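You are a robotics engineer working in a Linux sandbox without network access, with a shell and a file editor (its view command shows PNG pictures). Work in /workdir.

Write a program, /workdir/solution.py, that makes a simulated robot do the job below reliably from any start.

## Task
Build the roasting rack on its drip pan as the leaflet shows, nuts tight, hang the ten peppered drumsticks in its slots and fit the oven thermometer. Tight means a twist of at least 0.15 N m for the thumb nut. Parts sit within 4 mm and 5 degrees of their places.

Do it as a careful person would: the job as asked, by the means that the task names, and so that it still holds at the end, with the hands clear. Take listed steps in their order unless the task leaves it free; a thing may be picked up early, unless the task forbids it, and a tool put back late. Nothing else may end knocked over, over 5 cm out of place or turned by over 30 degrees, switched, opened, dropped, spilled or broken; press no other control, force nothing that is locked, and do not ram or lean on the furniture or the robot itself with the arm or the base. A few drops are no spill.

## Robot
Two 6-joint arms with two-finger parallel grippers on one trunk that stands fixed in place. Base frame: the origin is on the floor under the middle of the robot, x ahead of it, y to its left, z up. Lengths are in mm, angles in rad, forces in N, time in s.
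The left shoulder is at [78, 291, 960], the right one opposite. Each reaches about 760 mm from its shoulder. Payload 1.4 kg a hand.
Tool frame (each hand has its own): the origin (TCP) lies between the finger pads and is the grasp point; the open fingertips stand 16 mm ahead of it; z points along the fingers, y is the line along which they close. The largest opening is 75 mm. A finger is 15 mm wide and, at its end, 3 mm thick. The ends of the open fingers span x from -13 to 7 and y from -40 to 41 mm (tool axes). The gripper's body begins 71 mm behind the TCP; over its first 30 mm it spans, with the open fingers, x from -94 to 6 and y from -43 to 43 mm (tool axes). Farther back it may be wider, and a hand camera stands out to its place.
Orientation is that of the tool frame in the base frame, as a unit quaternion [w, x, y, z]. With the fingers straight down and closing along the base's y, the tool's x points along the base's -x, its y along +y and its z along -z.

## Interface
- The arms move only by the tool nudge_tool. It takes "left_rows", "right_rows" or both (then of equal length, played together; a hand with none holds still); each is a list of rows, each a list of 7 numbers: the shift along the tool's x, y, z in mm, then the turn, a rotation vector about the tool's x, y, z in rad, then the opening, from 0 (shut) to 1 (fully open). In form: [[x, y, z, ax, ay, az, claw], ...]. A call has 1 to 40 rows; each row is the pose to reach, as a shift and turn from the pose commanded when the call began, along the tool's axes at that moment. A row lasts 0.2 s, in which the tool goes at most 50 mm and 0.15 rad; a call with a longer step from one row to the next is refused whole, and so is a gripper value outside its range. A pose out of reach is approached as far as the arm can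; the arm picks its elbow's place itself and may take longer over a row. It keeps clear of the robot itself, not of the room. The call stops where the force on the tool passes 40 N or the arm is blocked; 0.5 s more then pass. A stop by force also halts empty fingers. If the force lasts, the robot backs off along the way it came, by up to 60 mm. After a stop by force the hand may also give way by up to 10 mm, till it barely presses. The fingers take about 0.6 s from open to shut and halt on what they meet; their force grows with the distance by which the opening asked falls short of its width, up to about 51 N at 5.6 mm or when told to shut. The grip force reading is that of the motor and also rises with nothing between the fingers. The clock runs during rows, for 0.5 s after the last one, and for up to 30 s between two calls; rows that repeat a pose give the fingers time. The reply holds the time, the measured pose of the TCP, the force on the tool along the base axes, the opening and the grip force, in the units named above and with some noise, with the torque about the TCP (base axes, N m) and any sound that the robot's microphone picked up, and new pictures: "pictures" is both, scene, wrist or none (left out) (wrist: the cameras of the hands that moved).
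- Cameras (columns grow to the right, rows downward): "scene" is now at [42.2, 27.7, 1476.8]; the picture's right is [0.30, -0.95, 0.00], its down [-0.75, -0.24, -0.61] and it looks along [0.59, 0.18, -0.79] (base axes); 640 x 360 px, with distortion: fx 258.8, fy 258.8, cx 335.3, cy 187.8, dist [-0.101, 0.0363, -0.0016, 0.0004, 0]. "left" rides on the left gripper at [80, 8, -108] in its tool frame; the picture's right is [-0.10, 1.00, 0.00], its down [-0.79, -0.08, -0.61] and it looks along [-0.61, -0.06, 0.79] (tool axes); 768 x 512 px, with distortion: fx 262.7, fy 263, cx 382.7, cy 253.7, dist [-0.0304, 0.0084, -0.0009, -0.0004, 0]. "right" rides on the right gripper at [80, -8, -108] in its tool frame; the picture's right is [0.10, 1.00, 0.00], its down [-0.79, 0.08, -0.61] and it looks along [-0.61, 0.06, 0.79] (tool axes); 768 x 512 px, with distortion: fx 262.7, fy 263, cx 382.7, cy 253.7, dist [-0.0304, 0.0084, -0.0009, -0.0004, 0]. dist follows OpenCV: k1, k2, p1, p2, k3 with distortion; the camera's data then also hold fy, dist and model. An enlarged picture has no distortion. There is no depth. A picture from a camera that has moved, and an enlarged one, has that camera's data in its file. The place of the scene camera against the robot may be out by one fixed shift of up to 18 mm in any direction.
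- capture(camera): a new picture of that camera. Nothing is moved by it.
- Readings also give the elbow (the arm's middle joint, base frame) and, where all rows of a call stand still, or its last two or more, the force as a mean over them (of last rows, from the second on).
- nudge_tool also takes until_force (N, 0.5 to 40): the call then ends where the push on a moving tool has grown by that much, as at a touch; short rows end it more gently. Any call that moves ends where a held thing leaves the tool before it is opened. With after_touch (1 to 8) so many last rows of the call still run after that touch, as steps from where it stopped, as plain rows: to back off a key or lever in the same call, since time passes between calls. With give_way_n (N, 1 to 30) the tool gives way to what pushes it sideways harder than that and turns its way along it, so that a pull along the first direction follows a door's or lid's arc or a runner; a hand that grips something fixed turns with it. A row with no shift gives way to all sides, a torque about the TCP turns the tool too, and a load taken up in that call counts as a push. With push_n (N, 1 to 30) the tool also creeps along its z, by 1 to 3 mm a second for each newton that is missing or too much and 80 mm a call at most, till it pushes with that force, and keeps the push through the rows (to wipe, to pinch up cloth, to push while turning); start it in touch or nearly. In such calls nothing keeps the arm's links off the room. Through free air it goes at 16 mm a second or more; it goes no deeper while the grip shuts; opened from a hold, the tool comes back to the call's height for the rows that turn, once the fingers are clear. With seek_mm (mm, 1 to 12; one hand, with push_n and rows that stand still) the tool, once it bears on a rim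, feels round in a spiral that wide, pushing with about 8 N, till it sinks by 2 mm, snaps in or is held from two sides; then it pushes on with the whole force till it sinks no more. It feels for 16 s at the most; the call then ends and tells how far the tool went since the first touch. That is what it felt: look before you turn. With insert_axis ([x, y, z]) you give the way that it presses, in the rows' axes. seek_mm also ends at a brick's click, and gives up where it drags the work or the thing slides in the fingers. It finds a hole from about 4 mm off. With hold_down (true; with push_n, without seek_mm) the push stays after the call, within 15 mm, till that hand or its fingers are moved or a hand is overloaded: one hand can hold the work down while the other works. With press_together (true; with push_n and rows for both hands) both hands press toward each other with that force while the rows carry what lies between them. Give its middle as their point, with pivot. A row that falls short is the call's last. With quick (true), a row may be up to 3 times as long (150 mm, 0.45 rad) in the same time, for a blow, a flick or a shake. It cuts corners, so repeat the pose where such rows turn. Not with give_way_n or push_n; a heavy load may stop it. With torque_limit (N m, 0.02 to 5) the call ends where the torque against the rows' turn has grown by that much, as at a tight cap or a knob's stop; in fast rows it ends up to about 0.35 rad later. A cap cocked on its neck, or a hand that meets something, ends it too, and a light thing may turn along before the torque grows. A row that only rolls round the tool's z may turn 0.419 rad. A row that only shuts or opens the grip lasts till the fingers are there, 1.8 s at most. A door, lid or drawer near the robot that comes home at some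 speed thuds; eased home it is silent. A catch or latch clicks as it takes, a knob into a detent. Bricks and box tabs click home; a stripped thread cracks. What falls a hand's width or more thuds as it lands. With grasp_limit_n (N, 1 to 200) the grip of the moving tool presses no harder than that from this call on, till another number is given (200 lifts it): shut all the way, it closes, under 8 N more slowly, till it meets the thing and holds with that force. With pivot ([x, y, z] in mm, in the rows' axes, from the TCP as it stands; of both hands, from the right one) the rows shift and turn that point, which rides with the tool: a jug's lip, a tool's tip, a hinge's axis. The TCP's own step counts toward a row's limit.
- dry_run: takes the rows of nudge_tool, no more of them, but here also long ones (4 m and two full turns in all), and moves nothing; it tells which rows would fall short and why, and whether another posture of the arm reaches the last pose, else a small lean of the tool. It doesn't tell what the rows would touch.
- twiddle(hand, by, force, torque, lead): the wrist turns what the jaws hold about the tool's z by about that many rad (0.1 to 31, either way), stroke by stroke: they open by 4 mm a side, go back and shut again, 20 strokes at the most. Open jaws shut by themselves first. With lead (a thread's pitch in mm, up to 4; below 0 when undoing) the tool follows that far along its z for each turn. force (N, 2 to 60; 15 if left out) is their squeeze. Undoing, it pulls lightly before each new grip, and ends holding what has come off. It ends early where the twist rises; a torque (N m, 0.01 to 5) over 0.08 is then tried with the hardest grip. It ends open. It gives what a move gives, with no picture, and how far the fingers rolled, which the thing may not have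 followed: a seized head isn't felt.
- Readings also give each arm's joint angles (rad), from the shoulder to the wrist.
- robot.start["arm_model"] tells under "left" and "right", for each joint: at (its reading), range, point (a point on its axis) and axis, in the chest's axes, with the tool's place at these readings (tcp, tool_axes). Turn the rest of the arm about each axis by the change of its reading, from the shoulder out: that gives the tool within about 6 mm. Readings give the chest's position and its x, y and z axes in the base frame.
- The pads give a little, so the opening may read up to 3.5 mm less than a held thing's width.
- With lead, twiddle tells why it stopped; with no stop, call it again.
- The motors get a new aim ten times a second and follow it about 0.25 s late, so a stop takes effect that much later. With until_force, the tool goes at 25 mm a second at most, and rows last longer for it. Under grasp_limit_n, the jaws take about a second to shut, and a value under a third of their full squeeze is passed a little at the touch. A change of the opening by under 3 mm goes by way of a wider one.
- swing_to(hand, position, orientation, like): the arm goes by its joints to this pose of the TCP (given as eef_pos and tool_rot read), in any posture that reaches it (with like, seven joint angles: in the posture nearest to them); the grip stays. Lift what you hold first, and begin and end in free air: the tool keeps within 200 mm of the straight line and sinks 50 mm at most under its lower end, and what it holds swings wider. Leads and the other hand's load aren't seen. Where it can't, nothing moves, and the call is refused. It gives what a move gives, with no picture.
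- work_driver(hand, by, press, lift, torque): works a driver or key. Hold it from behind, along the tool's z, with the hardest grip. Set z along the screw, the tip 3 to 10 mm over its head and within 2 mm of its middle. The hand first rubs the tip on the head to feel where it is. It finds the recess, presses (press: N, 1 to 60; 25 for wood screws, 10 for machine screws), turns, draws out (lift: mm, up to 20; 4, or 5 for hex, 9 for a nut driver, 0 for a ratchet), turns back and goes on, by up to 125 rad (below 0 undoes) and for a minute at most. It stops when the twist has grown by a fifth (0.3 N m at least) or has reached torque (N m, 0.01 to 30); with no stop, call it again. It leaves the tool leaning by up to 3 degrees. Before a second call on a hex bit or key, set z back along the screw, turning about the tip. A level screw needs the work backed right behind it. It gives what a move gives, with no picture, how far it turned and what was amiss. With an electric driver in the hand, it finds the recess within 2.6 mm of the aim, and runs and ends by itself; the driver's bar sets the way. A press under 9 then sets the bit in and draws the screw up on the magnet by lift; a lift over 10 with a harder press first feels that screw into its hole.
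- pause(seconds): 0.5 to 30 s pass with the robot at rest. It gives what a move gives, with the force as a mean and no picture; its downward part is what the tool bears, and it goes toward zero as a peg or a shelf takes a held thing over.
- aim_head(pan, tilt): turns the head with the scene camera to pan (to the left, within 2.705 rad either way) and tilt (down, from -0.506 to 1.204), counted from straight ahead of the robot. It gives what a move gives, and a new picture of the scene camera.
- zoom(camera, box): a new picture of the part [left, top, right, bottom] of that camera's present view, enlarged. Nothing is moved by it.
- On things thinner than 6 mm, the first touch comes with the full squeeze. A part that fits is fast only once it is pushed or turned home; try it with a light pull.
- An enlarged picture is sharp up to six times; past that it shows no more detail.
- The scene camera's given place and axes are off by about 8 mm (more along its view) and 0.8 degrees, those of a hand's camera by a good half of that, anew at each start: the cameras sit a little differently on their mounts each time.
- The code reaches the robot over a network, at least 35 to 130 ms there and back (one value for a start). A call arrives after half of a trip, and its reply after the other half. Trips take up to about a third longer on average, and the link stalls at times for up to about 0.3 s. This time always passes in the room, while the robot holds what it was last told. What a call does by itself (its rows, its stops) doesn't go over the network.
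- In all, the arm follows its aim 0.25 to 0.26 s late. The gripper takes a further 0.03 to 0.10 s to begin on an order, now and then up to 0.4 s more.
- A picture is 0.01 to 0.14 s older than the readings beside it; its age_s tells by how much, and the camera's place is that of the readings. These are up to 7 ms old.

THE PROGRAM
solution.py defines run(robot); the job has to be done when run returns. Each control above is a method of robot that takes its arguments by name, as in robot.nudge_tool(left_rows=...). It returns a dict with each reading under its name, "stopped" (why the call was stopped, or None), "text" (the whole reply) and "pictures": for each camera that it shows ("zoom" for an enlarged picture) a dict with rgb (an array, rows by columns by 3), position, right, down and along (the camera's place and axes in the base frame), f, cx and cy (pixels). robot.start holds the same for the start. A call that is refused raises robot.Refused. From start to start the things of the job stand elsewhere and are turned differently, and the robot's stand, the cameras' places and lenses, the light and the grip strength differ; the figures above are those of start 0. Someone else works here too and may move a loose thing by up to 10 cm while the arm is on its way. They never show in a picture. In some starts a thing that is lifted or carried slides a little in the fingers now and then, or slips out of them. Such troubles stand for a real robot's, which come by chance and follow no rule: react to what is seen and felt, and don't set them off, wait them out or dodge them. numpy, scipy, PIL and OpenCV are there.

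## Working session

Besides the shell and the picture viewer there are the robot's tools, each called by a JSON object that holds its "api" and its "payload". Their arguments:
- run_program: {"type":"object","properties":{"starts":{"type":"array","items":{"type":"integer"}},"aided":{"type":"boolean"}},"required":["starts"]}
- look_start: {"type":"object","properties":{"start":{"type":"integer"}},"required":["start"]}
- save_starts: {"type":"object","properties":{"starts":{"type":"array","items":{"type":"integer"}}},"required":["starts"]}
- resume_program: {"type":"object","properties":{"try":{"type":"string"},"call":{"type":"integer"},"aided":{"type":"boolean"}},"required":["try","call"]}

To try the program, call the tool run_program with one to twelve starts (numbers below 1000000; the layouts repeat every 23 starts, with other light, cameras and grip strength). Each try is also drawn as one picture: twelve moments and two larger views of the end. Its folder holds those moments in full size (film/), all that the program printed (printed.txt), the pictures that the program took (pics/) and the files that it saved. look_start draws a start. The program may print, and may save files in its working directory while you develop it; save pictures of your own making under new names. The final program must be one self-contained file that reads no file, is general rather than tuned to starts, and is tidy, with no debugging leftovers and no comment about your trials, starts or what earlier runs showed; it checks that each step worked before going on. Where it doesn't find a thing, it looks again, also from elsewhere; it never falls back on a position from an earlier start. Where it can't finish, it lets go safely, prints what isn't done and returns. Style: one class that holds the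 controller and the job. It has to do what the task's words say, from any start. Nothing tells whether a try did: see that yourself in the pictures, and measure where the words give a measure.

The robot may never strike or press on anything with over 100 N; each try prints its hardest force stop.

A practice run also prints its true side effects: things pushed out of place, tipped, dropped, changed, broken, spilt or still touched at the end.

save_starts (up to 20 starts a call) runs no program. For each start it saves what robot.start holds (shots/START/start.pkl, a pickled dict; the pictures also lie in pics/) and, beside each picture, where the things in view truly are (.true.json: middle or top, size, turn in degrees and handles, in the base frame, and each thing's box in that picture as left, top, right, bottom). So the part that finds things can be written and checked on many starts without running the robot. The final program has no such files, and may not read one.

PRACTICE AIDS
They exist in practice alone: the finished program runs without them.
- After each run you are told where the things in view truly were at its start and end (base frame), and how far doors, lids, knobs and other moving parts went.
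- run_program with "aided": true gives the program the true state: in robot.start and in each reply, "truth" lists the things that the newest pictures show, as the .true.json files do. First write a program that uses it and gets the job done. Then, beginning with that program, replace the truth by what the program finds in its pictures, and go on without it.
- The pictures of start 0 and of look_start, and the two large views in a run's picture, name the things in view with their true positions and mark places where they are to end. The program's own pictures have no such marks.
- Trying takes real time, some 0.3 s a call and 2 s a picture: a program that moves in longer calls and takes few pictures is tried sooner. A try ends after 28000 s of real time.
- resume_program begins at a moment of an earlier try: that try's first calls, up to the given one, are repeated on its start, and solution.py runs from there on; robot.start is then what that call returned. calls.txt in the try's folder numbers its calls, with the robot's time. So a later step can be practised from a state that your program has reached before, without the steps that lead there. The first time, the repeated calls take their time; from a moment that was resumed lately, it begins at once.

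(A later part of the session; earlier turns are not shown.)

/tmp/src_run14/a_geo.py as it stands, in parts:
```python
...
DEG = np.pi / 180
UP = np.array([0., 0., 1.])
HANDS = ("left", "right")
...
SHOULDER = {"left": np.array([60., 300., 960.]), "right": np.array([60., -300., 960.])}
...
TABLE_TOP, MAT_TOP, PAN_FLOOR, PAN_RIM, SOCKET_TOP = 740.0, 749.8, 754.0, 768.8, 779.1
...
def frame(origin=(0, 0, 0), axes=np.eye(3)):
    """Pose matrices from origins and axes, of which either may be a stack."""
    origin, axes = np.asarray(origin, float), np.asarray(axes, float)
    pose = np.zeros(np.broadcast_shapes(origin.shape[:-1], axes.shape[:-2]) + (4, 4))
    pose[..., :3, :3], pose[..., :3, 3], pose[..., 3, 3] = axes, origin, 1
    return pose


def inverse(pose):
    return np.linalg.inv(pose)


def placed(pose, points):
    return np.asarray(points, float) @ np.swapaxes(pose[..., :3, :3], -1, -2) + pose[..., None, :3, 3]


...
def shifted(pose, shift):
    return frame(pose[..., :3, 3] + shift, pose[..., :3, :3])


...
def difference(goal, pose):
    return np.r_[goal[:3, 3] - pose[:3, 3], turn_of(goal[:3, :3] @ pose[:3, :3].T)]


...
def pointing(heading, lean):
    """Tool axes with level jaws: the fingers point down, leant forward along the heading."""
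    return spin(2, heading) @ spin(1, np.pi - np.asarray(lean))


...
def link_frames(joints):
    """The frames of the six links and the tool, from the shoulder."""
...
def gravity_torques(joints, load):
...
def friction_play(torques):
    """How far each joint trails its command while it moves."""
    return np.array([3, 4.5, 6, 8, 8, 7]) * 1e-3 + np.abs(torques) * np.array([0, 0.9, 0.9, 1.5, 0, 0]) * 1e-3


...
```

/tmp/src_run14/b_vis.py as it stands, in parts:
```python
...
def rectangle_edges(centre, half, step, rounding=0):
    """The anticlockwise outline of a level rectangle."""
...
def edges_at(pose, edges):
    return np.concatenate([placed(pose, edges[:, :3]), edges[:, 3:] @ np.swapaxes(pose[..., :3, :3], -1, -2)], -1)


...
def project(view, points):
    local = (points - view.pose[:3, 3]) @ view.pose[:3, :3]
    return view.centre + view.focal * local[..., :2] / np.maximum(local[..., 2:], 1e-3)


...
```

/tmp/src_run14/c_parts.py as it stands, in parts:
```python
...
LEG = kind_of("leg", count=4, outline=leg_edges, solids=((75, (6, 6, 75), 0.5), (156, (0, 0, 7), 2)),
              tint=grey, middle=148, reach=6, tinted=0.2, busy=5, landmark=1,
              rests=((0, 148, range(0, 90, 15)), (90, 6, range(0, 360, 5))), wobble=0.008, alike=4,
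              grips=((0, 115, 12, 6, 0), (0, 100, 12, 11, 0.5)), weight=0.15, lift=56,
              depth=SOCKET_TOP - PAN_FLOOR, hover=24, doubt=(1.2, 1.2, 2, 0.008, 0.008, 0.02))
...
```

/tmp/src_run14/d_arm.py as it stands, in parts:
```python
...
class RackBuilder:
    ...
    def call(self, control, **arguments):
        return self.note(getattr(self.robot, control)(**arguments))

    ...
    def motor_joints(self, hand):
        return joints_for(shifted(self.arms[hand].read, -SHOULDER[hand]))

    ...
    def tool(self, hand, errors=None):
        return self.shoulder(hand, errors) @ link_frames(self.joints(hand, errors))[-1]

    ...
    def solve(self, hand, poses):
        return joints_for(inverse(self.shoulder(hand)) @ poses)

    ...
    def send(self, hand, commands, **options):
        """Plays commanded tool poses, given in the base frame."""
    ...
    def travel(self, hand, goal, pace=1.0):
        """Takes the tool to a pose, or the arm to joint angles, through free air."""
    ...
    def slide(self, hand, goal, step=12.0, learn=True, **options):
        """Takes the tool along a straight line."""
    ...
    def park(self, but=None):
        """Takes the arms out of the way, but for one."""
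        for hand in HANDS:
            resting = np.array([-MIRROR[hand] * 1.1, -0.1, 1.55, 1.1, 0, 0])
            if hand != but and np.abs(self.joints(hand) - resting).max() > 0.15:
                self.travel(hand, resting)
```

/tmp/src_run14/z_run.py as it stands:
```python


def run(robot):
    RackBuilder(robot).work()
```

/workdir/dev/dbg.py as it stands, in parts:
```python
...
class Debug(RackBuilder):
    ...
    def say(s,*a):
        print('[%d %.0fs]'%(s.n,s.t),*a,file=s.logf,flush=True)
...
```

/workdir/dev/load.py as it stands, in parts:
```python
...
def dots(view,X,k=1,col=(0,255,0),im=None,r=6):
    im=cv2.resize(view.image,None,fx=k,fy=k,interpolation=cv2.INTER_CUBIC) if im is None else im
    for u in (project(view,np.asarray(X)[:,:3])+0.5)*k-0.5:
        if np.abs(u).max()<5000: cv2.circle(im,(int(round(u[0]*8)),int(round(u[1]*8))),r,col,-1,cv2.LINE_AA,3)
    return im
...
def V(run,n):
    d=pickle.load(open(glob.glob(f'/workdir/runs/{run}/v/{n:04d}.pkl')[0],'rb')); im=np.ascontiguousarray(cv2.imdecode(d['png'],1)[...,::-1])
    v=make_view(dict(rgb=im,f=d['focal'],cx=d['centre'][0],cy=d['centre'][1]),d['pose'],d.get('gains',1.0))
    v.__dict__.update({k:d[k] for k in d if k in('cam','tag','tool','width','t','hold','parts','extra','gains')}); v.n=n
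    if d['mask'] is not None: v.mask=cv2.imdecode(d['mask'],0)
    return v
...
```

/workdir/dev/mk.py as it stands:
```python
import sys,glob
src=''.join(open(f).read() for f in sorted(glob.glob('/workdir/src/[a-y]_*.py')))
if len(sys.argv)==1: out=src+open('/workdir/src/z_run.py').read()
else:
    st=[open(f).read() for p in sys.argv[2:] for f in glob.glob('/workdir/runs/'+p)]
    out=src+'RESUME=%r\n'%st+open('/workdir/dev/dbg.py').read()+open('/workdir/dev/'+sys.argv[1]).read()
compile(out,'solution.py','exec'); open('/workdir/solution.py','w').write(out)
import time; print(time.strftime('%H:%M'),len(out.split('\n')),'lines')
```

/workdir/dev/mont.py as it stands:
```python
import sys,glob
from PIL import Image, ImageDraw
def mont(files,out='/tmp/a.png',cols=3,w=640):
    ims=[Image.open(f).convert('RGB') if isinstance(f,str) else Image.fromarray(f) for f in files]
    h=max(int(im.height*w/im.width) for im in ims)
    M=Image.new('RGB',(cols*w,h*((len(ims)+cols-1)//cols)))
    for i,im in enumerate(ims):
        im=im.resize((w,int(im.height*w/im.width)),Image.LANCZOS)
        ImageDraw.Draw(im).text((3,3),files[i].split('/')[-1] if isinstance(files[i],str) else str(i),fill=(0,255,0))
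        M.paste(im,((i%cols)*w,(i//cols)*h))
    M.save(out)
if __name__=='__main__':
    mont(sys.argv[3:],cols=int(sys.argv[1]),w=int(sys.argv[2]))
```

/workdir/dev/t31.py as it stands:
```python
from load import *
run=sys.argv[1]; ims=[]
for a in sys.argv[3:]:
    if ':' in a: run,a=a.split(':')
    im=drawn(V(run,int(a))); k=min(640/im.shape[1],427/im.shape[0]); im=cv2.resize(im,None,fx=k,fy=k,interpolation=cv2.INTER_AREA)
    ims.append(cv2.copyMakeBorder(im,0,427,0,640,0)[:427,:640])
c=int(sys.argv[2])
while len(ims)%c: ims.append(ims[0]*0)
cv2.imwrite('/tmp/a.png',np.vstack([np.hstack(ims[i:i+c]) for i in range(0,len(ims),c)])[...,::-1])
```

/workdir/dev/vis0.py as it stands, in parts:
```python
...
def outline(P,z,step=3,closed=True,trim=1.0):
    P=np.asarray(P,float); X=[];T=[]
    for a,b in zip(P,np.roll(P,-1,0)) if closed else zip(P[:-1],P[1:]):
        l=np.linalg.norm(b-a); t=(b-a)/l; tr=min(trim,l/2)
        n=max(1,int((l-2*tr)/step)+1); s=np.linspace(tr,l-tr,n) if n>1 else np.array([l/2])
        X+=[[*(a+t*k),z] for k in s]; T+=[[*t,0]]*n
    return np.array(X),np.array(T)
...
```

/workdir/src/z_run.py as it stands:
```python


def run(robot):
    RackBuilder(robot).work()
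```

```bash
cd /workdir; cut -c1-160 runs/014_start34/log.txt | awk '/STEP plate/{f=1} f' | grep -v -e ' look ' | head -66
```

```text
[159 270s] STEP plate (0, 0, 907.0)
[162 278s] PICK left plate [ -0.9 362.2 763.6] t0 y96 at 16.0 d6 h-44 l30 r0 -> [  0.   0. 907.] t0 h-45 l29 r0
[165 282s]   close True [ -0.9 362.3 763.7] t0 y-104
[169 288s]   picked True left [ -2.4 363.6 825.4] F [-0.8  0.1 -7.3] w 22.0
[171 292s]   plate 102 0.99 [ -2.4  -2.9 938.3] [ 0.5 -0.2 -0.1] moved [ 2.2 -0.6 -1.6] [ 0.2 -0.7  0. ]
[176 297s]   settle left 4 3.37
[177 299s]   lower -0.6 [ -1.3  -0.9 922.4] F [14.3 -9.4  0.1]
[178 299s]   plate 92 0.85 [ -3.6  -2.1 922.8] [-0.3  0.  -0.2] moved [-2.3 -1.2 -0.2] [ 0.   0.  -0.2]
[183 304s]   settle left 4 1.04
[184 305s]   lower -2.0 [ -0.7  -0.9 921. ] F [-2.9  2.9 -5.4]
[185 312s]   stir [ -1.5   0.3 921.6] F [-10.2   7.8  -6.5]
[186 314s]   lower -3.4 [  2.    0.4 919.6] F [ 4.3 -2.3  0.7]
[187 314s]   plate 94 0.92 [  1.2   0.5 922.8] [ 0.2 -0.7 -0. ] moved [-0.8  0.2 -0.2] [0.  0.  0.1]
[192 319s]   settle left 4 0.95
[193 320s]   lower 2.6 [ -0.7   0.1 925.6] F [ 7.1 -5.4  1.1]
[194 327s]   stir [ -2.8  -4.6 922.6] F [ 3.4 -2.5  0.2]
[195 328s]   lower -4.1 [ -2.4  -3.8 918.9] F [ 6.  -4.6  3.8]
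[196 330s]   lower 10.9 [  0.7  -5.6 917.9] F [ 7.9 -4.5  3.7]
[197 330s]   plate 64 0.61 [  0.7  -4.7 922.9] [-2.6 -0.9  0.2] moved [ 0.   0.8 -0.1] [ 0.  -0.  -0.2]
[201 335s]   settle left 3 0.32
[202 336s]   lower 2.4 [  2.6  -2.3 925.4] F [ 9.6 -6.4  0.6]
[203 343s]   stir [  1.3  -1.8 924.8] F [-4.1  2.6 -2.7]
[204 344s]   lower 1.3 [  2.2  -2.2 924.3] F [ 2.1 -2.4  2.7]
[205 344s]   plate 68 0.68 [  3.3  -2.3 923. ] [-1.  -0.7  0.2] moved [ 1.1 -0.1 -0. ] [ 0.   0.  -0.1]
[210 350s]   settle left 4 2.07
[211 351s]   lower 1.6 [  2.1  -0.6 924.6] F [ 7.7 -6.1 -0.1]
[212 358s]   stir [  4.9   1.1 923.7] F [-9.6  5.1 -7.7]
[213 360s]   lower -2.8 [  3.9  -4.2 920.2] F [-7.1  5.8 -3.1]
[214 360s]   plate 63 0.64 [  2.9  -3.4 922.9] [-0.9 -1.   0.4] moved [-1.1  0.8 -0.1] [0.  0.  0.7]
[217 364s]   lower 4.3 [  1.8  -0.4 927.3] F [10.3 -7.7  1.5]
[218 371s]   stir [  2.2  -1.2 927.6] F [-0.8 -0.8 -3.6]
[219 372s]   lower 2.3 [  1.2  -4.2 925.3] F [-7.5  4.7 -2.5]
[220 372s]   plate 61 0.60 [  1.7  -4.2 922.9] [-1.5 -0.4 -0.7] moved [ 0.5  0.  -0.1] [ 0.   0.  -0.6]
[225 378s]   settle left 4 1.66
[226 379s]   lower 1.5 [  2.1   0.8 924.5] F [ 6.7 -5.6  1.6]
[227 386s]   stir [ -0.2  -3.7 923.2] F [ 1.6 -0.4  1.4]
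[228 387s]   lower -0.4 [  2.5  -3.9 922.6] F [ 4.4 -3.7  2.5]
[229 387s]   plate 60 0.60 [  2.   -4.6 922.9] [-1.4 -0.3  0.4] moved [-0.5 -0.7 -0.1] [ 0. -0.  0.]
[234 393s]   settle left 4 0.95
[235 394s]   lower 1.7 [  0.6  -2.2 924.7] F [ 2.3 -0.4 -1.3]
[236 401s]   stir [  2.1  -3.2 922.7] F [-10.    7.   -5.8]
[237 402s]   lower 1.5 [  1.9  -3.1 924.5] F [ 9.5 -6.9  0.1]
[238 402s]   plate 62 0.61 [  2.2  -3.1 922.9] [-1.  -0.4  0.1] moved [ 0.3  0.  -0.1] [ 0.   0.  -0.1]
[241 406s]   settle left 2 0.35
[242 407s]   lower 0.1 [  0.7  -1.  923.1] F [ 8.7 -6.6  0.1]
[243 414s]   stir [  1.1  -1.  922.5] F [ 0.2 -0.1 -3.5]
[244 415s]   lower -0.8 [  0.8  -2.5 922.2] F [ 4.7 -2.5  3.3]
[245 415s]   plate 60 0.60 [  1.   -2.5 923. ] [-1.  -0.4  0.6] moved [ 0.2 -0.  -0. ] [0.  0.  0.2]
[248 419s]   lower 1.3 [  1.    0.7 924.3] F [ 7.8 -6.9  0.6]
[249 426s]   stir [  5.1  -0.9 920.8] F [ 0.5  0.6 -2.2]
[250 427s]   lower -0.9 [  1.9  -1.1 922.1] F [10.  -5.2  0.3]
[251 427s]   plate 51 0.52 [  1.3  -1.1 922.9] [-0.4 -0.8 -0.1] moved [-0.6  0.  -0.1] [ 0.  -0.  -0.1]
[251 427s] RECOVER <run_path>.Trouble: the plate does not go over the studs ['insist', 'fit', 'fit', 'fit_plate']
[257 443s] STEP plate (0, 0, 907.0)
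[259 444s] PICK left plate [ -0.9 362.3 763.7] t0 y-104 at 16.0 d6 h-44 l29 r0 -> [  0.   0. 907.] t0 h-45 l29 r0
[262 448s] RECOVER <run_path>.Trouble: a plate is no longer where it was ['insist', 'fit', 'fit', 'fit_plate', 'bring', 'pick_up', 'pick_up', 'close_look', 'clo
[263 453s] STEP plate (0, 0, 907.0)
[271 454s] stock plate 
[272 461s]   aim_hand [ 150. -430.  750.] right
[274 466s]   aim_hand [ 150. -430.  750.] right
[276 470s]   aim_hand [ -90. -430.  750.] right
[278 474s]   aim_hand [ -90. -430.  750.] right
[280 479s]   aim_hand [ 150. -200.  750.] right
[282 484s]   aim_hand [ 150. -200.  750.] right
[284 489s]   aim_hand [ -90. -200.  750.] right
[286 493s]   aim_hand [ -90. -200.  750.] right
```

```bash
cd /workdir/dev; cat > t40.py <<'E'
from load import *
ims=[]
for a in sys.argv[1:]:
    run,n,cx,cy=a.split(':'); v=V('014_start'+run,int(n)); c=np.array([float(cx),float(cy),SOCKET_TOP])
    u=project(v,c[None])[0]; k=6; r=40
    M=np.array([[k,0,-k*(u[0]-r)],[0,k,-k*(u[1]-r*0.8)]]); im=cv2.warpAffine(v.image,M,(2*r*k,2*r*k),flags=cv2.INTER_CUBIC)
    w=Record(image=im,focal=v.focal*k,centre=M[:,:2]@v.centre+M[:,2],pose=v.pose)
    im=np.clip(im*1.6,0,255).astype(np.uint8)
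    dots(w,rectangle_edges(c,(10.5,10.5),2),1,(0,255,0),im,10); dots(w,rectangle_edges(c,(6.4,6.4),2),1,(255,0,0),im,10)
    for name,p in v.extra: dots(w,edges_at(p,LEG.outline(placed(inverse(p),[v.pose[:3,3]])[0],1.0)),1,(255,0,255),im,10)
    cv2.putText(im,a,(5,20),0,0.7,(0,255,0),2); ims.append(im)
while len(ims)%4: ims.append(ims[0]*0)
cv2.imwrite('/tmp/a.png',np.vstack([np.hstack(ims[i:i+4]) for i in range(0,len(ims),4)])[...,::-1])
E
python t40.py 39:216:-143:45 39:226:-143:45 39:252:-143:45 37:54:-143:-45 37:62:-143:-45 37:72:-143:-45 30:96:-143:-45 30:170:-143:-45
```

```text
(no output)
```

View /tmp/a.png

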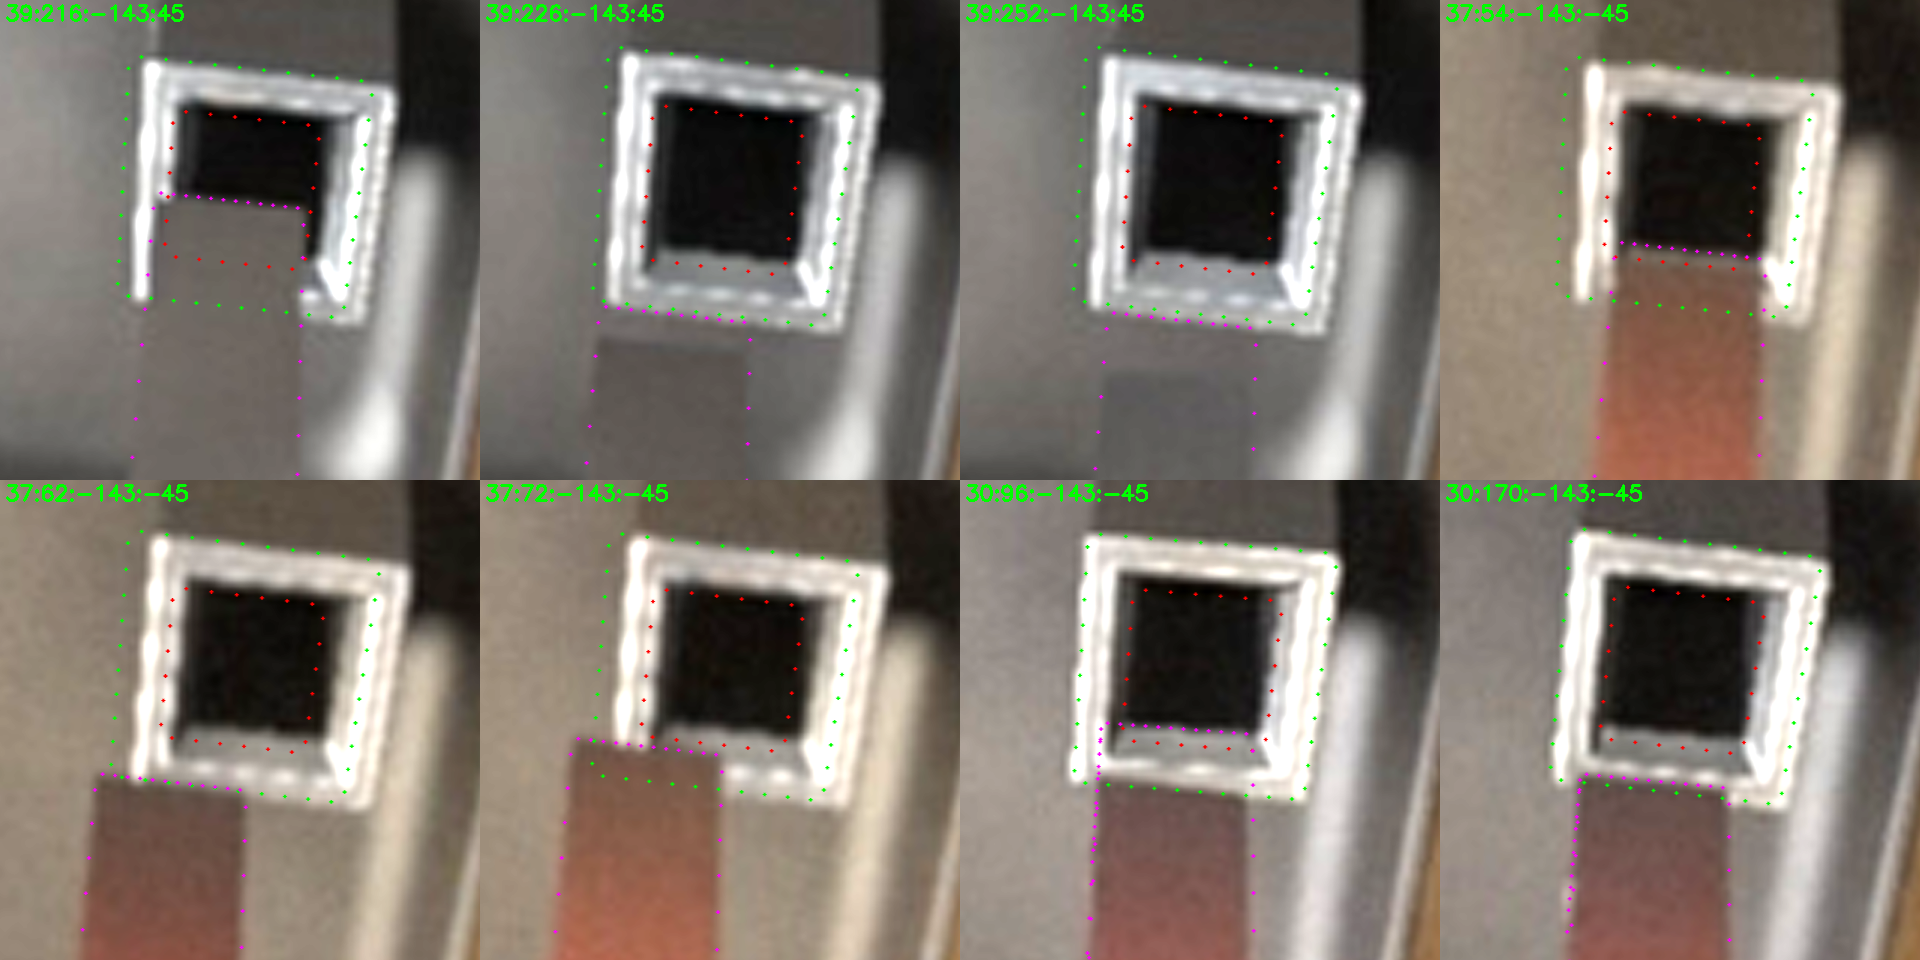

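```bash
cd /workdir/dev; python t31.py 014_start34 3 178 187 197 205 220 251; cp /tmp/a.png /tmp/b.png; python t31.py 014_start35 3 258 259 269 283 284 288 290 301 312
```

```text
(no output)
```

View /tmp/b.png

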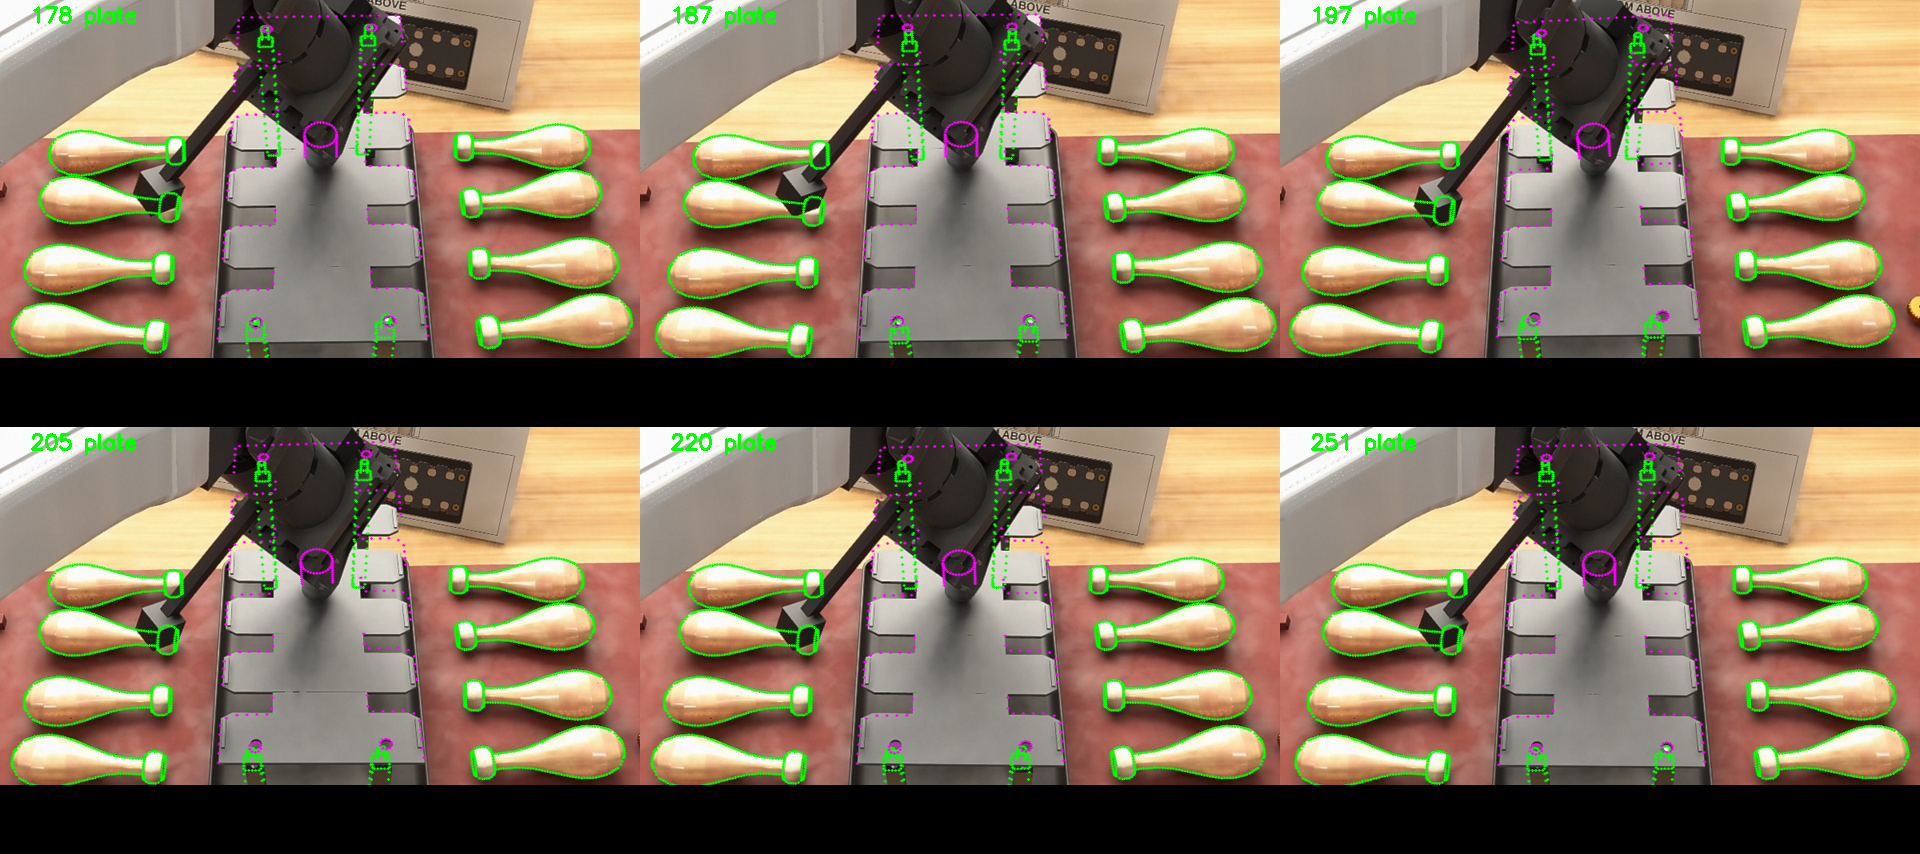

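View /tmp/a.png

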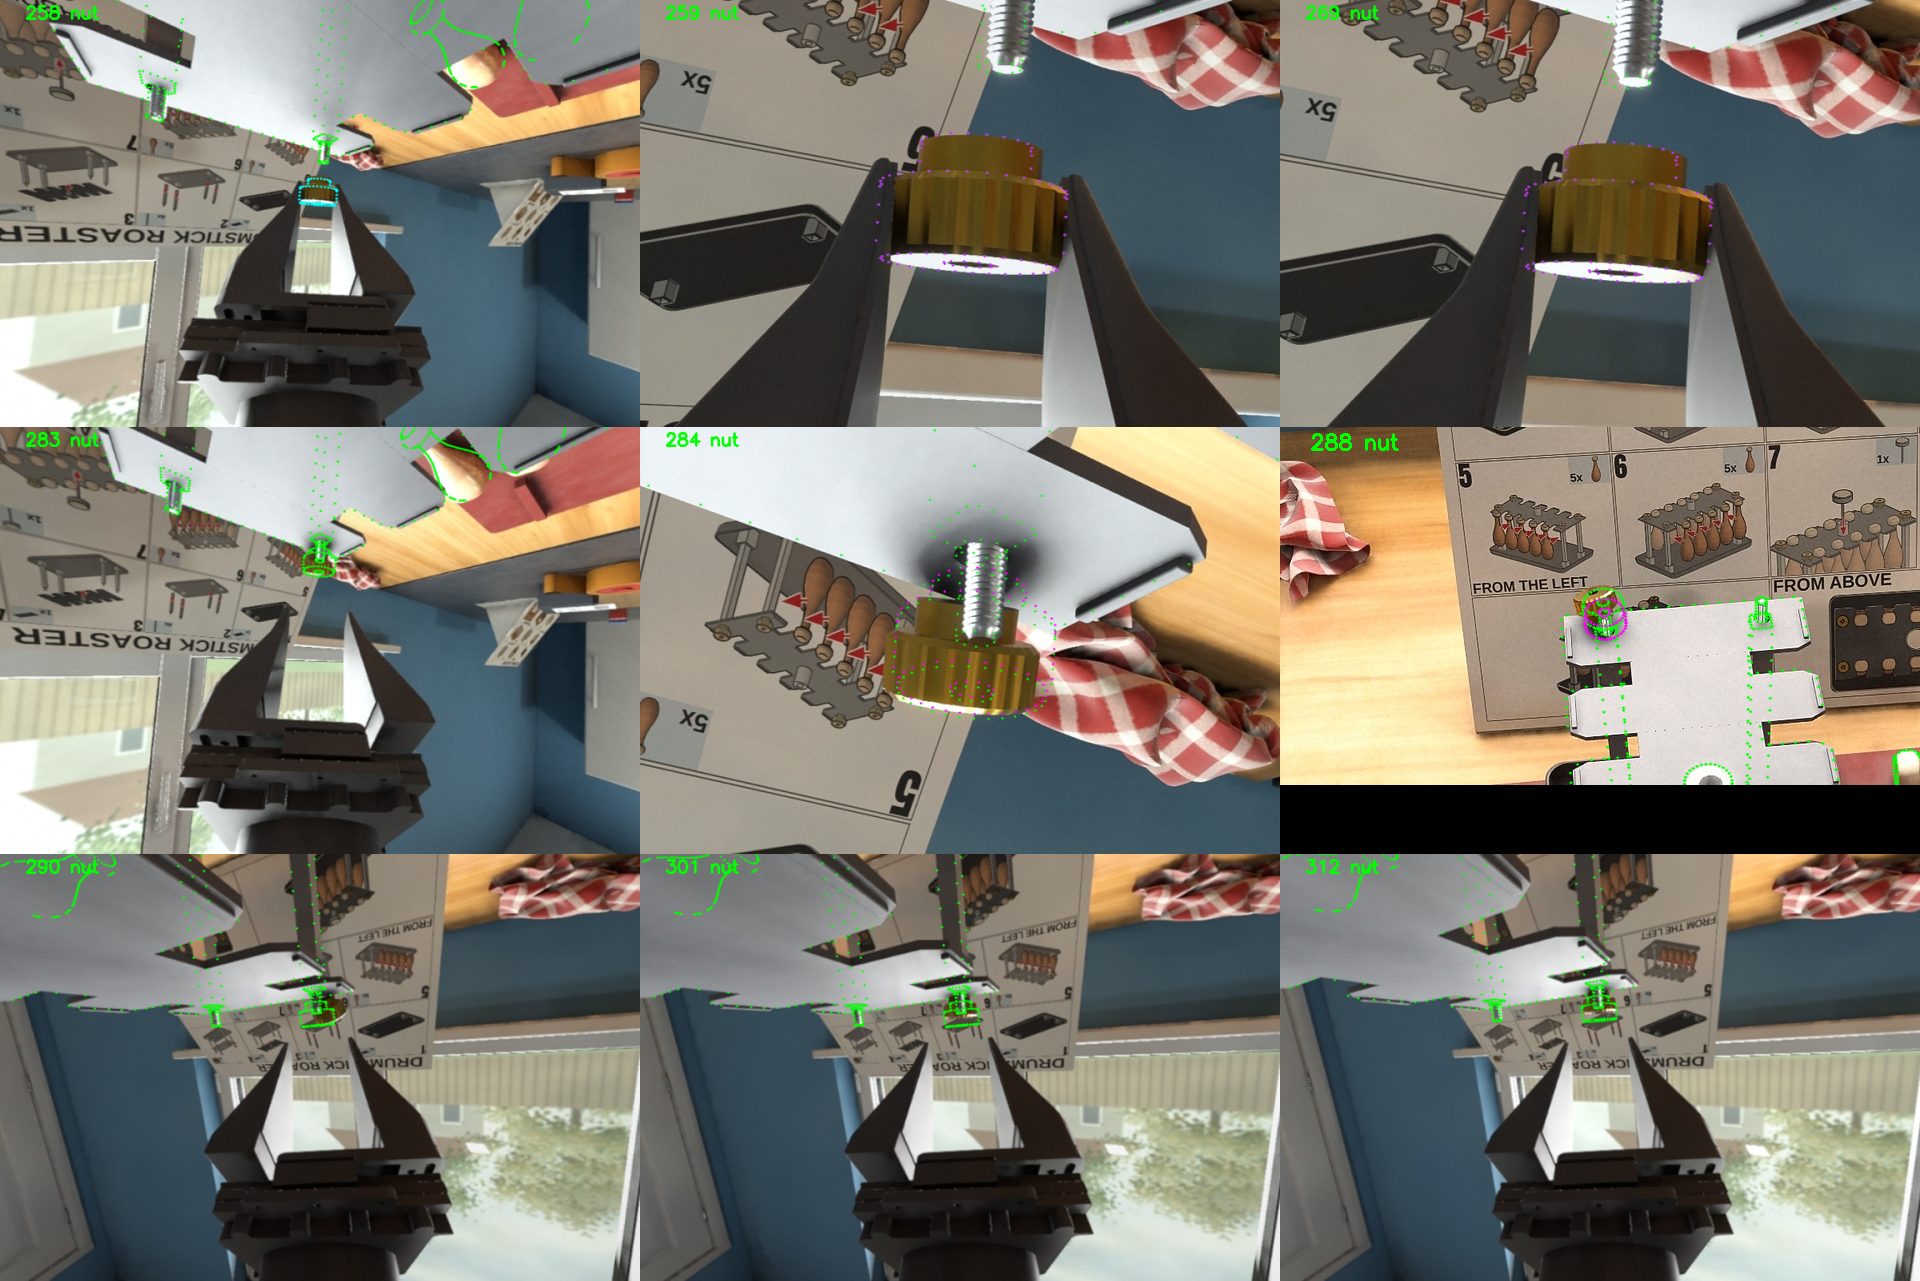

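```bash
cd /workdir; for s in 23 26 28 29 32 35; do echo == $s;  cut -c1-130 runs/014_start$s/log.txt | awk '/STEP plate/{f=1} /CHECKPOINT plate/{f=0} f' | grep -v -e ' look ' -e close -e picked -e STEP -e settle; done
```

```text
== 23
[178 318s] PICK left plate [ -1.3 361.  763.4] t0 y41 at 16.0 d6 h0 l19 r0 -> [  0.   0. 907.] t0 h0 l20 r0
[187 332s]   plate 93 0.98 [  4.2  -3.5 940.7] [-0.5 -0.6 -0.5] moved [4.  2.4 0.5] [-0.1 -0.2 -0.4]
[192 338s]   lower -3.2 [ -0.6  -0.5 919.8] F [-0.3  1.1  0.3]
[193 338s]   plate 82 0.87 [ -3.5  -2.8 922.8] [-0.1  0.3 -0.2] moved [-2.9 -2.3 -0.2] [ 0.   0.1 -0.1]
[199 346s]   lower 0.2 [  0.9  -4.1 923.2] F [ 5.8 -2.9  5.5]
[200 353s]   stir [ -2.3  -3.2 922. ] F [-7.7  4.9 -3.4]
[201 354s]   lower -4.6 [ -3.6   0.  918.4] F [-2.6 -1.1 -0.2]
[202 356s]   lower 9.1 [  4.4  -4.2 916.1] F [ 5.4 -2.6  8. ]
[203 356s]   plate 49 0.54 [  6.   -5.9 923. ] [-1.8 -1.4 -0.9] moved [ 1.5 -1.7  0. ] [-0.  -0.  -0.7]
[207 362s]   lower -0.0 [  4.5  -2.4 923. ] F [ 7.  -3.9  4.4]
[208 369s]   stir [  5.4  -1.3 923.1] F [ 2.1 -1.5 -1.1]
[209 370s]   lower 0.1 [  4.6  -2.5 923.1] F [ 7.8 -3.   2.7]
[210 370s]   plate 55 0.60 [  4.5  -1.7 923. ] [-0.8 -1.1  0.1] moved [-0.1  0.8 -0. ] [-0.   0.  -0.1]
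[214 375s]   lower 0.1 [  3.6  -1.9 923.1] F [ 3.  -1.5  2.2]
[215 382s]   stir [  1.5  -1.9 923.7] F [-4.2  2.4 -4.2]
[216 384s]   lower 0.7 [  2.3  -0.1 923.7] F [-1.4  0.9 -0.2]
[217 384s]   plate 56 0.61 [  2.3  -0.9 923. ] [-0.4 -1.   0.1] moved [ 0.  -0.9 -0. ] [-0.   0.  -0.2]
[221 389s]   lower -0.2 [  3.3  -2.2 922.8] F [ 1.6  0.8 -0.3]
[222 396s]   stir [  4.1  -2.  922.1] F [-3.6  2.2 -4.1]
[223 397s]   lower -0.8 [  3.8  -2.6 922.2] F [ 3.6 -2.5  2.5]
[224 397s]   plate 58 0.63 [  3.5  -2.9 923. ] [-0.5 -0.9  0.1] moved [-0.3 -0.2 -0. ] [-0.   0.   0.2]
[228 403s]   lower -0.2 [  3.8  -2.8 922.8] F [ 1.1 -0.7  2.9]
[229 410s]   stir [  2.4  -1.  923.6] F [ 7.4 -3.7 -1.4]
[230 411s]   lower 0.6 [  2.3  -2.3 923.6] F [ 5.5 -2.5  2.7]
[231 411s]   plate 54 0.59 [  2.2  -1.3 923. ] [-0.7 -1.1 -0.2] moved [-0.1  1.  -0. ] [-0.   0.   0.1]
[237 419s]   lower -0.8 [  4.   -1.5 922.2] F [ 2.1 -0.1  1.5]
[238 426s]   stir [  1.1  -3.  922.8] F [ 1.   0.4 -3. ]
[239 427s]   lower -1.1 [  2.2  -2.6 921.9] F [-3.8  2.1 -1.4]
[240 427s]   plate 55 0.60 [  2.1  -3.1 923. ] [-0.6 -1.1 -0.4] moved [-0.1 -0.5 -0. ] [-0.   0.  -0.2]
[244 433s]   lower 0.7 [  2.7  -5.  923.7] F [ 6.2 -2.6  3.9]
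[245 440s]   stir [  2.4  -0.9 923.9] F [ 2.  -1.1 -2.1]
[246 441s]   lower 1.0 [  2.   -1.9 924. ] F [0.1 0.7 2. ]
[247 441s]   plate 55 0.60 [  2.   -1.4 923. ] [-0.6 -0.9  0.3] moved [-0.1  0.5 -0. ] [-0.   0.   0.2]
[253 448s]   lower -0.1 [  3.   -3.1 922.9] F [ 4.2 -2.5  3.3]
[254 456s]   stir [  3.2  -4.4 922.6] F [-1.3  1.1 -2.9]
[255 457s]   lower -0.9 [  3.5  -4.1 922.1] F [-2.4  1.4  0.8]
[256 457s]   plate 57 0.63 [  3.7  -4.6 923. ] [-0.9 -0.8 -0.2] moved [ 0.1 -0.4 -0. ] [-0.   0.  -0.2]
[259 461s]   lower 0.9 [  3.8  -2.1 923.9] F [ 5.  -1.9 -0.6]
[260 468s]   stir [  5.9  -4.8 921.5] F [ 1.3 -0.5 -0.5]
[261 470s]   lower -2.0 [  6.2  -4.7 921. ] F [ 3.1 -1.5  1.5]
[262 470s]   plate 49 0.54 [  4.7  -6.2 923. ] [-0.7 -1.7 -0.1] moved [-1.5 -1.4 -0. ] [-0.  -0.  -0.1]
[262 470s] RECOVER <run_path>.Trouble: the plate does not go over the studs ['insist', 'fit', 'fit', 'fit_plate']
[270 487s] PICK left plate [ -1.1 361.1 763.3] t0 y47 at 16.0 d6 h0 l19 r0 -> [  0.   0. 907.] t0 h0 l20 r0
[279 502s]   plate 88 0.97 [  0.6  -0.4 944.2] [-0.6 -0.6 -0.6] moved [5.2 2.4 1. ] [-0.3 -0.3 -0.3]
[282 506s]   lower -6.0 [ -0.6   0.3 917. ] F [ 1.7 -0.6 -0.7]
[283 508s]   lower -1.5 [  1.3  -2.6 905.5] F [ 4.2 -2.1  3.8]
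[290 517s]   fitted plate scene 173 0.91 [ -0.2  -0.6 904.7] off [-0.2 -0.6 -2.3] [-0.2 -0.1 -0. ] TRUE [([-1.0, -1.0, 919.0], -90
== 26
[272 465s] PICK left plate [ -0.1 363.3 763.6] t0 y13 at 16.0 d6 h0 l29 r0 -> [  0.   0. 907.] t0 h0 l29 r0
[283 481s]   plate 101 0.93 [ -2.3  -2.2 938. ] [ 0.4  0.3 -0.1] moved [ 0.5 -1.7 -2.6] [ 0.6 -0.4 -0.1]
[289 487s]   lower -6.1 [ -0.8  -0.8 916.9] F [ 1.  -2.3  0.7]
[290 489s]   lower -0.9 [  3.9  -2.2 906.1] F [ 4.4 -4.2  5. ]
[297 498s]   fitted plate scene 214 0.94 [  0.2  -0.6 906.2] off [ 0.2 -0.6 -0.8] [-0.  -0.  -0.1] TRUE [([1.0, 0.0, 919.0], -90.0
== 28
[198 336s] PICK left plate [ -0.5 362.9 763.6] t0 y40 at 16.0 d6 h0 l29 r0 -> [  0.   0. 907.] t0 h0 l29 r0
[207 350s]   plate 95 0.98 [ -2.3  -2.  937.9] [ 0.1  1.  -0.6] moved [ 0.4 -2.  -2.7] [ 0.3  0.1 -0.2]
[213 357s]   lower -4.8 [ -1.2  -1.2 918.2] F [-1.3  0.9 -2. ]
[214 359s]   lower -0.2 [  4.4  -3.4 906.8] F [ 9.  -4.9  5.5]
[221 368s]   fitted plate scene 168 0.88 [  0.1  -0.5 906.2] off [ 0.1 -0.5 -0.8] [-0.2 -0.1  0.1] TRUE [([1.0, 1.0, 919.0], -90.0
== 29
[150 269s] PICK left plate [ -0.8 361.9 763.6] t0 y80 at 16.0 d6 h-44 l20 r0 -> [  0.   0. 907.] t0 h-45 l20 r0
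[163 289s]   plate 100 0.90 [ -2.4   0.8 933.7] [ 0.2 -0.2 -0.6] moved [-0.6 -0.1 -7.2] [ 0.4 -0.2 -0.5]
[168 295s]   lower 1.8 [ -1.3  -1.8 924.8] F [10.1 -6.7  2. ]
[169 295s]   plate 101 0.89 [ -0.9  -1.6 922.9] [-0.8  0.1 -0.1] moved [ 0.4  0.2 -0.1] [ 0.  -0.   0.1]
[175 302s]   lower -0.1 [ -0.3  -1.2 922.9] F [0.9 0.3 1.2]
[176 309s]   stir [ -0.6  -3.9 919.9] F [-7.9  7.6 -6.9]
[177 310s]   lower -2.9 [  1.2  -0.7 920.1] F [ 9.1 -7.4  0.4]
[178 310s]   plate 94 0.89 [  0.5  -0.9 922.9] [-0.5 -0.7 -0.7] moved [-0.7 -0.2 -0.1] [-0.   0.  -0.4]
[184 317s]   lower 2.9 [ -1.6   0.1 925.9] F [ 4.8 -4.5  0.6]
[185 324s]   stir [ -2.7   1.6 924.1] F [ 6.5 -3.7 -0.3]
[186 326s]   lower 0.4 [ -3.7   1.2 923.4] F [2.1 0.1 2.2]
[187 326s]   plate 94 0.86 [ -3.3   1.5 922.9] [-0.4  0.4  0.4] moved [ 0.4  0.3 -0.1] [0.  0.  0.2]
[193 333s]   lower -1.9 [  1.9  -0.3 921.1] F [ 0.4 -0.7 -0.1]
[194 340s]   stir [  0.2   0.2 923.1] F [ 2.6 -5.1 -2.9]
[195 341s]   lower -7.7 [ -0.3   0.  915.3] F [ 3.8 -3.1  0.8]
[196 343s]   lower 1.1 [  0.5  -3.9 908.1] F [ 6.2 -5.   7.1]
[203 353s]   fitted plate scene 211 0.93 [  0.   -0.5 906.5] off [ 0.  -0.5 -0.5] [-0. -0. -0.] TRUE [([1.0, 0.0, 919.0], -90.0, 0
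== 32
[163 288s] PICK left plate [ -0.9 362.3 763.5] t0 y90 at 16.0 d6 h0 l30 r0 -> [  0.   0. 907.] t0 h0 l29 r0
[172 303s]   plate 95 0.89 [ -1.2   0.2 939.5] [ 0.4 -0.2 -0.8] moved [ 3.   1.9 -1.5] [ 0.8 -0.5 -0.2]
[178 310s]   lower 1.2 [  0.    0.8 924.2] F [ 7.3 -5.2  0.5]
[179 310s]   plate 104 0.92 [  0.9   1.1 923. ] [-0.2 -0.2 -0.2] moved [ 0.9  0.2 -0. ] [ 0. -0. -0.]
[185 317s]   lower -1.0 [  0.5   1.2 922. ] F [-3.8  1.6 -5.6]
[186 324s]   stir [  1.8  -1.4 920.4] F [-11.7   9.6  -7.3]
[187 325s]   lower -2.4 [  2.2   0.3 920.6] F [ 2.  -1.6 -3.1]
[188 325s]   plate 95 0.85 [ -0.5  -0.8 922.8] [-0.1 -0.  -0.1] moved [-2.7 -1.1 -0.2] [ 0.   0.  -0.2]
[194 333s]   lower 0.0 [  0.4   0.  923. ] F [ 8.4 -5.4 -0.1]
[195 340s]   stir [  0.6  -0.2 923.5] F [ 9.5 -7.1 -1.1]
[196 341s]   lower -1.5 [  1.7  -0.2 921.5] F [-0.4  0.3  1. ]
[197 341s]   plate 102 0.90 [  2.8   1.1 922.8] [-0.4 -0.3 -0. ] moved [ 1.1  1.2 -0.2] [0.  0.1 0.2]
[203 349s]   lower -0.0 [  0.2  -1.1 923. ] F [ 7.  -6.4  0.2]
[204 356s]   stir [ -0.3  -0.5 921.7] F [ 2.2 -1.6 -3.5]
[205 357s]   lower -3.8 [  0.5  -0.1 919.2] F [ 0.3 -0.4 -0.8]
[206 359s]   lower 0.5 [  3.9  -0.5 907.5] F [ 5.4 -5.4  6.1]
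[213 370s]   fitted plate scene 209 0.92 [  0.   -0.2 905.6] off [ 0.  -0.2 -1.4] [-0.1 -0.2 -0. ] TRUE [([1.0, 0.0, 919.0], -90.0
== 35
[144 239s] PICK left plate [ -0.9 362.8 763.5] t0 y73 at 16.0 d6 h-44 l40 r0 -> [  0.   0. 907.] t0 h-45 l40 r0
[157 258s]   plate 84 0.90 [ -3.2   0.  940. ] [ 0.9 -0.1 -0.3] moved [1.3 0.1 0.1] [ 0.2 -0.9 -0.3]
[163 264s]   lower -2.3 [ -0.8   0.3 920.7] F [-1.3  0.5 -2.6]
[164 264s]   plate 84 0.88 [ -2.5   0.2 922.9] [-0.2 -0.   0.1] moved [-1.6 -0.  -0.1] [0.  0.  0.2]
[170 271s]   lower -0.0 [  2.2  -1.9 923. ] F [ 8.6 -5.8  4.2]
[171 278s]   stir [  0.8  -0.3 923.7] F [-3.9  4.  -5.6]
[172 279s]   lower -0.8 [  1.3  -1.2 922.2] F [-4.8  4.5 -2.6]
[173 279s]   plate 89 0.90 [  2.2  -1.1 922.9] [-0.5 -0.5 -0.2] moved [ 0.9  0.1 -0.1] [ 0.   0.1 -0.1]
[179 286s]   lower 0.1 [  1.7  -3.  923.1] F [ 2.2 -1.4  0.8]
[180 293s]   stir [  2.1  -1.2 922.8] F [-3.5  1.1 -3.5]
[181 294s]   lower 0.2 [  2.9  -2.  923.2] F [ 5.6 -4.9  0.8]
[182 294s]   plate 90 0.92 [  2.5  -1.7 922.8] [-0.7 -0.6  0.1] moved [-0.4  0.3 -0.2] [0.  0.1 0. ]
[184 296s]   lower 0.5 [  2.   -1.1 923.5] F [ 6.5 -6.4 -0.3]
[185 303s]   stir [  2.   -0.7 922.3] F [-10.3   8.5  -5.4]
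[186 304s]   lower -0.7 [  1.2  -0.6 922.3] F [1.  0.5 0.2]
[187 304s]   plate 78 0.84 [  1.2  -0.  922.9] [ 0.  -0.5  0.2] moved [ 0.1  0.6 -0.1] [0.  0.  0.1]
[193 311s]   lower 2.2 [  1.8  -1.7 925.2] F [ 9.5 -6.1 -0.8]
[194 318s]   stir [  0.2  -1.1 924.3] F [ 9.6 -7.9 -2.1]
[195 320s]   lower -1.4 [  1.9  -2.3 921.6] F [ 1.  -2.   0.5]
[196 320s]   plate 83 0.81 [  1.   -3.4 922.8] [-0.6 -0.9 -0.3] moved [-0.9 -1.  -0.2] [ 0.   0.1 -0.1]
[202 327s]   lower 2.8 [  1.5  -2.  925.8] F [ 9.  -7.1  0.4]
[203 334s]   stir [  0.5  -1.  926. ] F [ 6.9 -5.7 -1.7]
[204 335s]   lower 2.2 [  2.5  -1.9 925.2] F [ 3.1 -1.8  1.7]
[205 335s]   plate 97 0.94 [  3.6  -1.6 922.9] [-0.8 -0.6  0.2] moved [ 1.   0.3 -0.1] [0.  0.1 0.1]
[211 342s]   lower -0.3 [  2.1  -2.2 922.7] F [ 4.  -2.3  1.6]
[212 349s]   stir [  0.9  -0.8 922.5] F [ 3.5 -2.6 -2.3]
[213 350s]   lower -1.3 [  2.   -1.9 921.7] F [-6.5  6.3 -3. ]
[214 350s]   plate 89 0.90 [  1.5  -1.9 922.8] [-0.5 -0.4 -0.1] moved [-0.5 -0.  -0.2] [ 0.   0.1 -0.1]
[220 356s]   lower -5.6 [ -0.2  -0.1 917.4] F [ 1.1 -2.8 -0.8]
[221 358s]   lower 0.4 [  4.7  -3.  907.4] F [ 4.8 -4.1  4. ]
[228 369s]   fitted plate scene 205 0.94 [ -0.1  -1.  905.8] off [-0.1 -1.  -1.2] [-0.  -0.1  0. ] TRUE [([1.0, -1.0, 919.0], -90.
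```

```bash
cd /workdir/dev; cat > x7.py <<'E'
def cmd(s,h,qs,**k):
    return s.send(h,list(shifted(link_frames(np.array(qs))[-1],SHOULDER[h])),**k)
def experiment(s):
    out=[]
    for h in HANDS:
        pose=s.tool(h); pose[2,3]=max(pose[2,3],1005); s.slide(h,pose,step=30)
    s.park()
    for h,pose in (('left',frame((450,60,970),pointing(-30*DEG,30*DEG))),('right',frame((300,0,960),pointing(90*DEG,20*DEG)))):
        s.travel(h,shifted(pose,60*UP)); s.slide(h,pose); q0=s.solve(h,pose)
        # staircase
        for d in list(np.arange(-20,21,1.5))+list(np.arange(19,-21,-1.5)):
            cmd(s,h,[q0+d*1e-3]); out.append((h,'stair',d,(s.motor_joints(h)-q0)*1e3))
        s.call('pause',seconds=5); out.append((h,'pause',d,(s.motor_joints(h)-q0)*1e3))
        # repeated approach
        up=s.solve(h,shifted(pose,8*UP))-q0; sign=np.where(np.abs(up)>1e-4,-np.sign(up),1)
        back=-sign*np.maximum(np.abs(up),0.006)
        for name,shares in (('fast',(1,1,0.5,0)),('slow',(1,1,0.75,0.5,0.25,0)),('jump',(1,1,0))):
            play=friction_play(gravity_torques(q0,0)); off=sign*play
            for k in range(6):
                rows=[q0+back*x+(off-2*sign*play if x==1 else off) for x in shares]
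                cmd(s,h,rows); miss=q0-s.motor_joints(h); out.append((h,name,k,miss*1e3,off*1e3,difference(pose,frame(s.arms[h].read[:3,3],s.arms[h].read[:3,:3]))))
                tip=link_frames(q0)[-1][:3,3]-link_frames(s.motor_joints(h))[-1][:3,3]
                s.say(h,name,k,miss*1e3,'off',off*1e3,'tip',tip)
                if k in (0,1,3): off=off+miss
            for z in (2,4,6,8):
                q=s.solve(h,shifted(pose,-z*UP)); cmd(s,h,[q+off]); s.say(h,'  down',z,(q-s.motor_joints(h))*1e3,link_frames(q)[-1][:3,3]-link_frames(s.motor_joints(h))[-1][:3,3])
        s.slide(h,shifted(pose,60*UP)); s.park()
    pickle.dump(out,open('out.pkl','wb'))
E
python mk.py x7.py
```

```text
01:06 2070 lines
```

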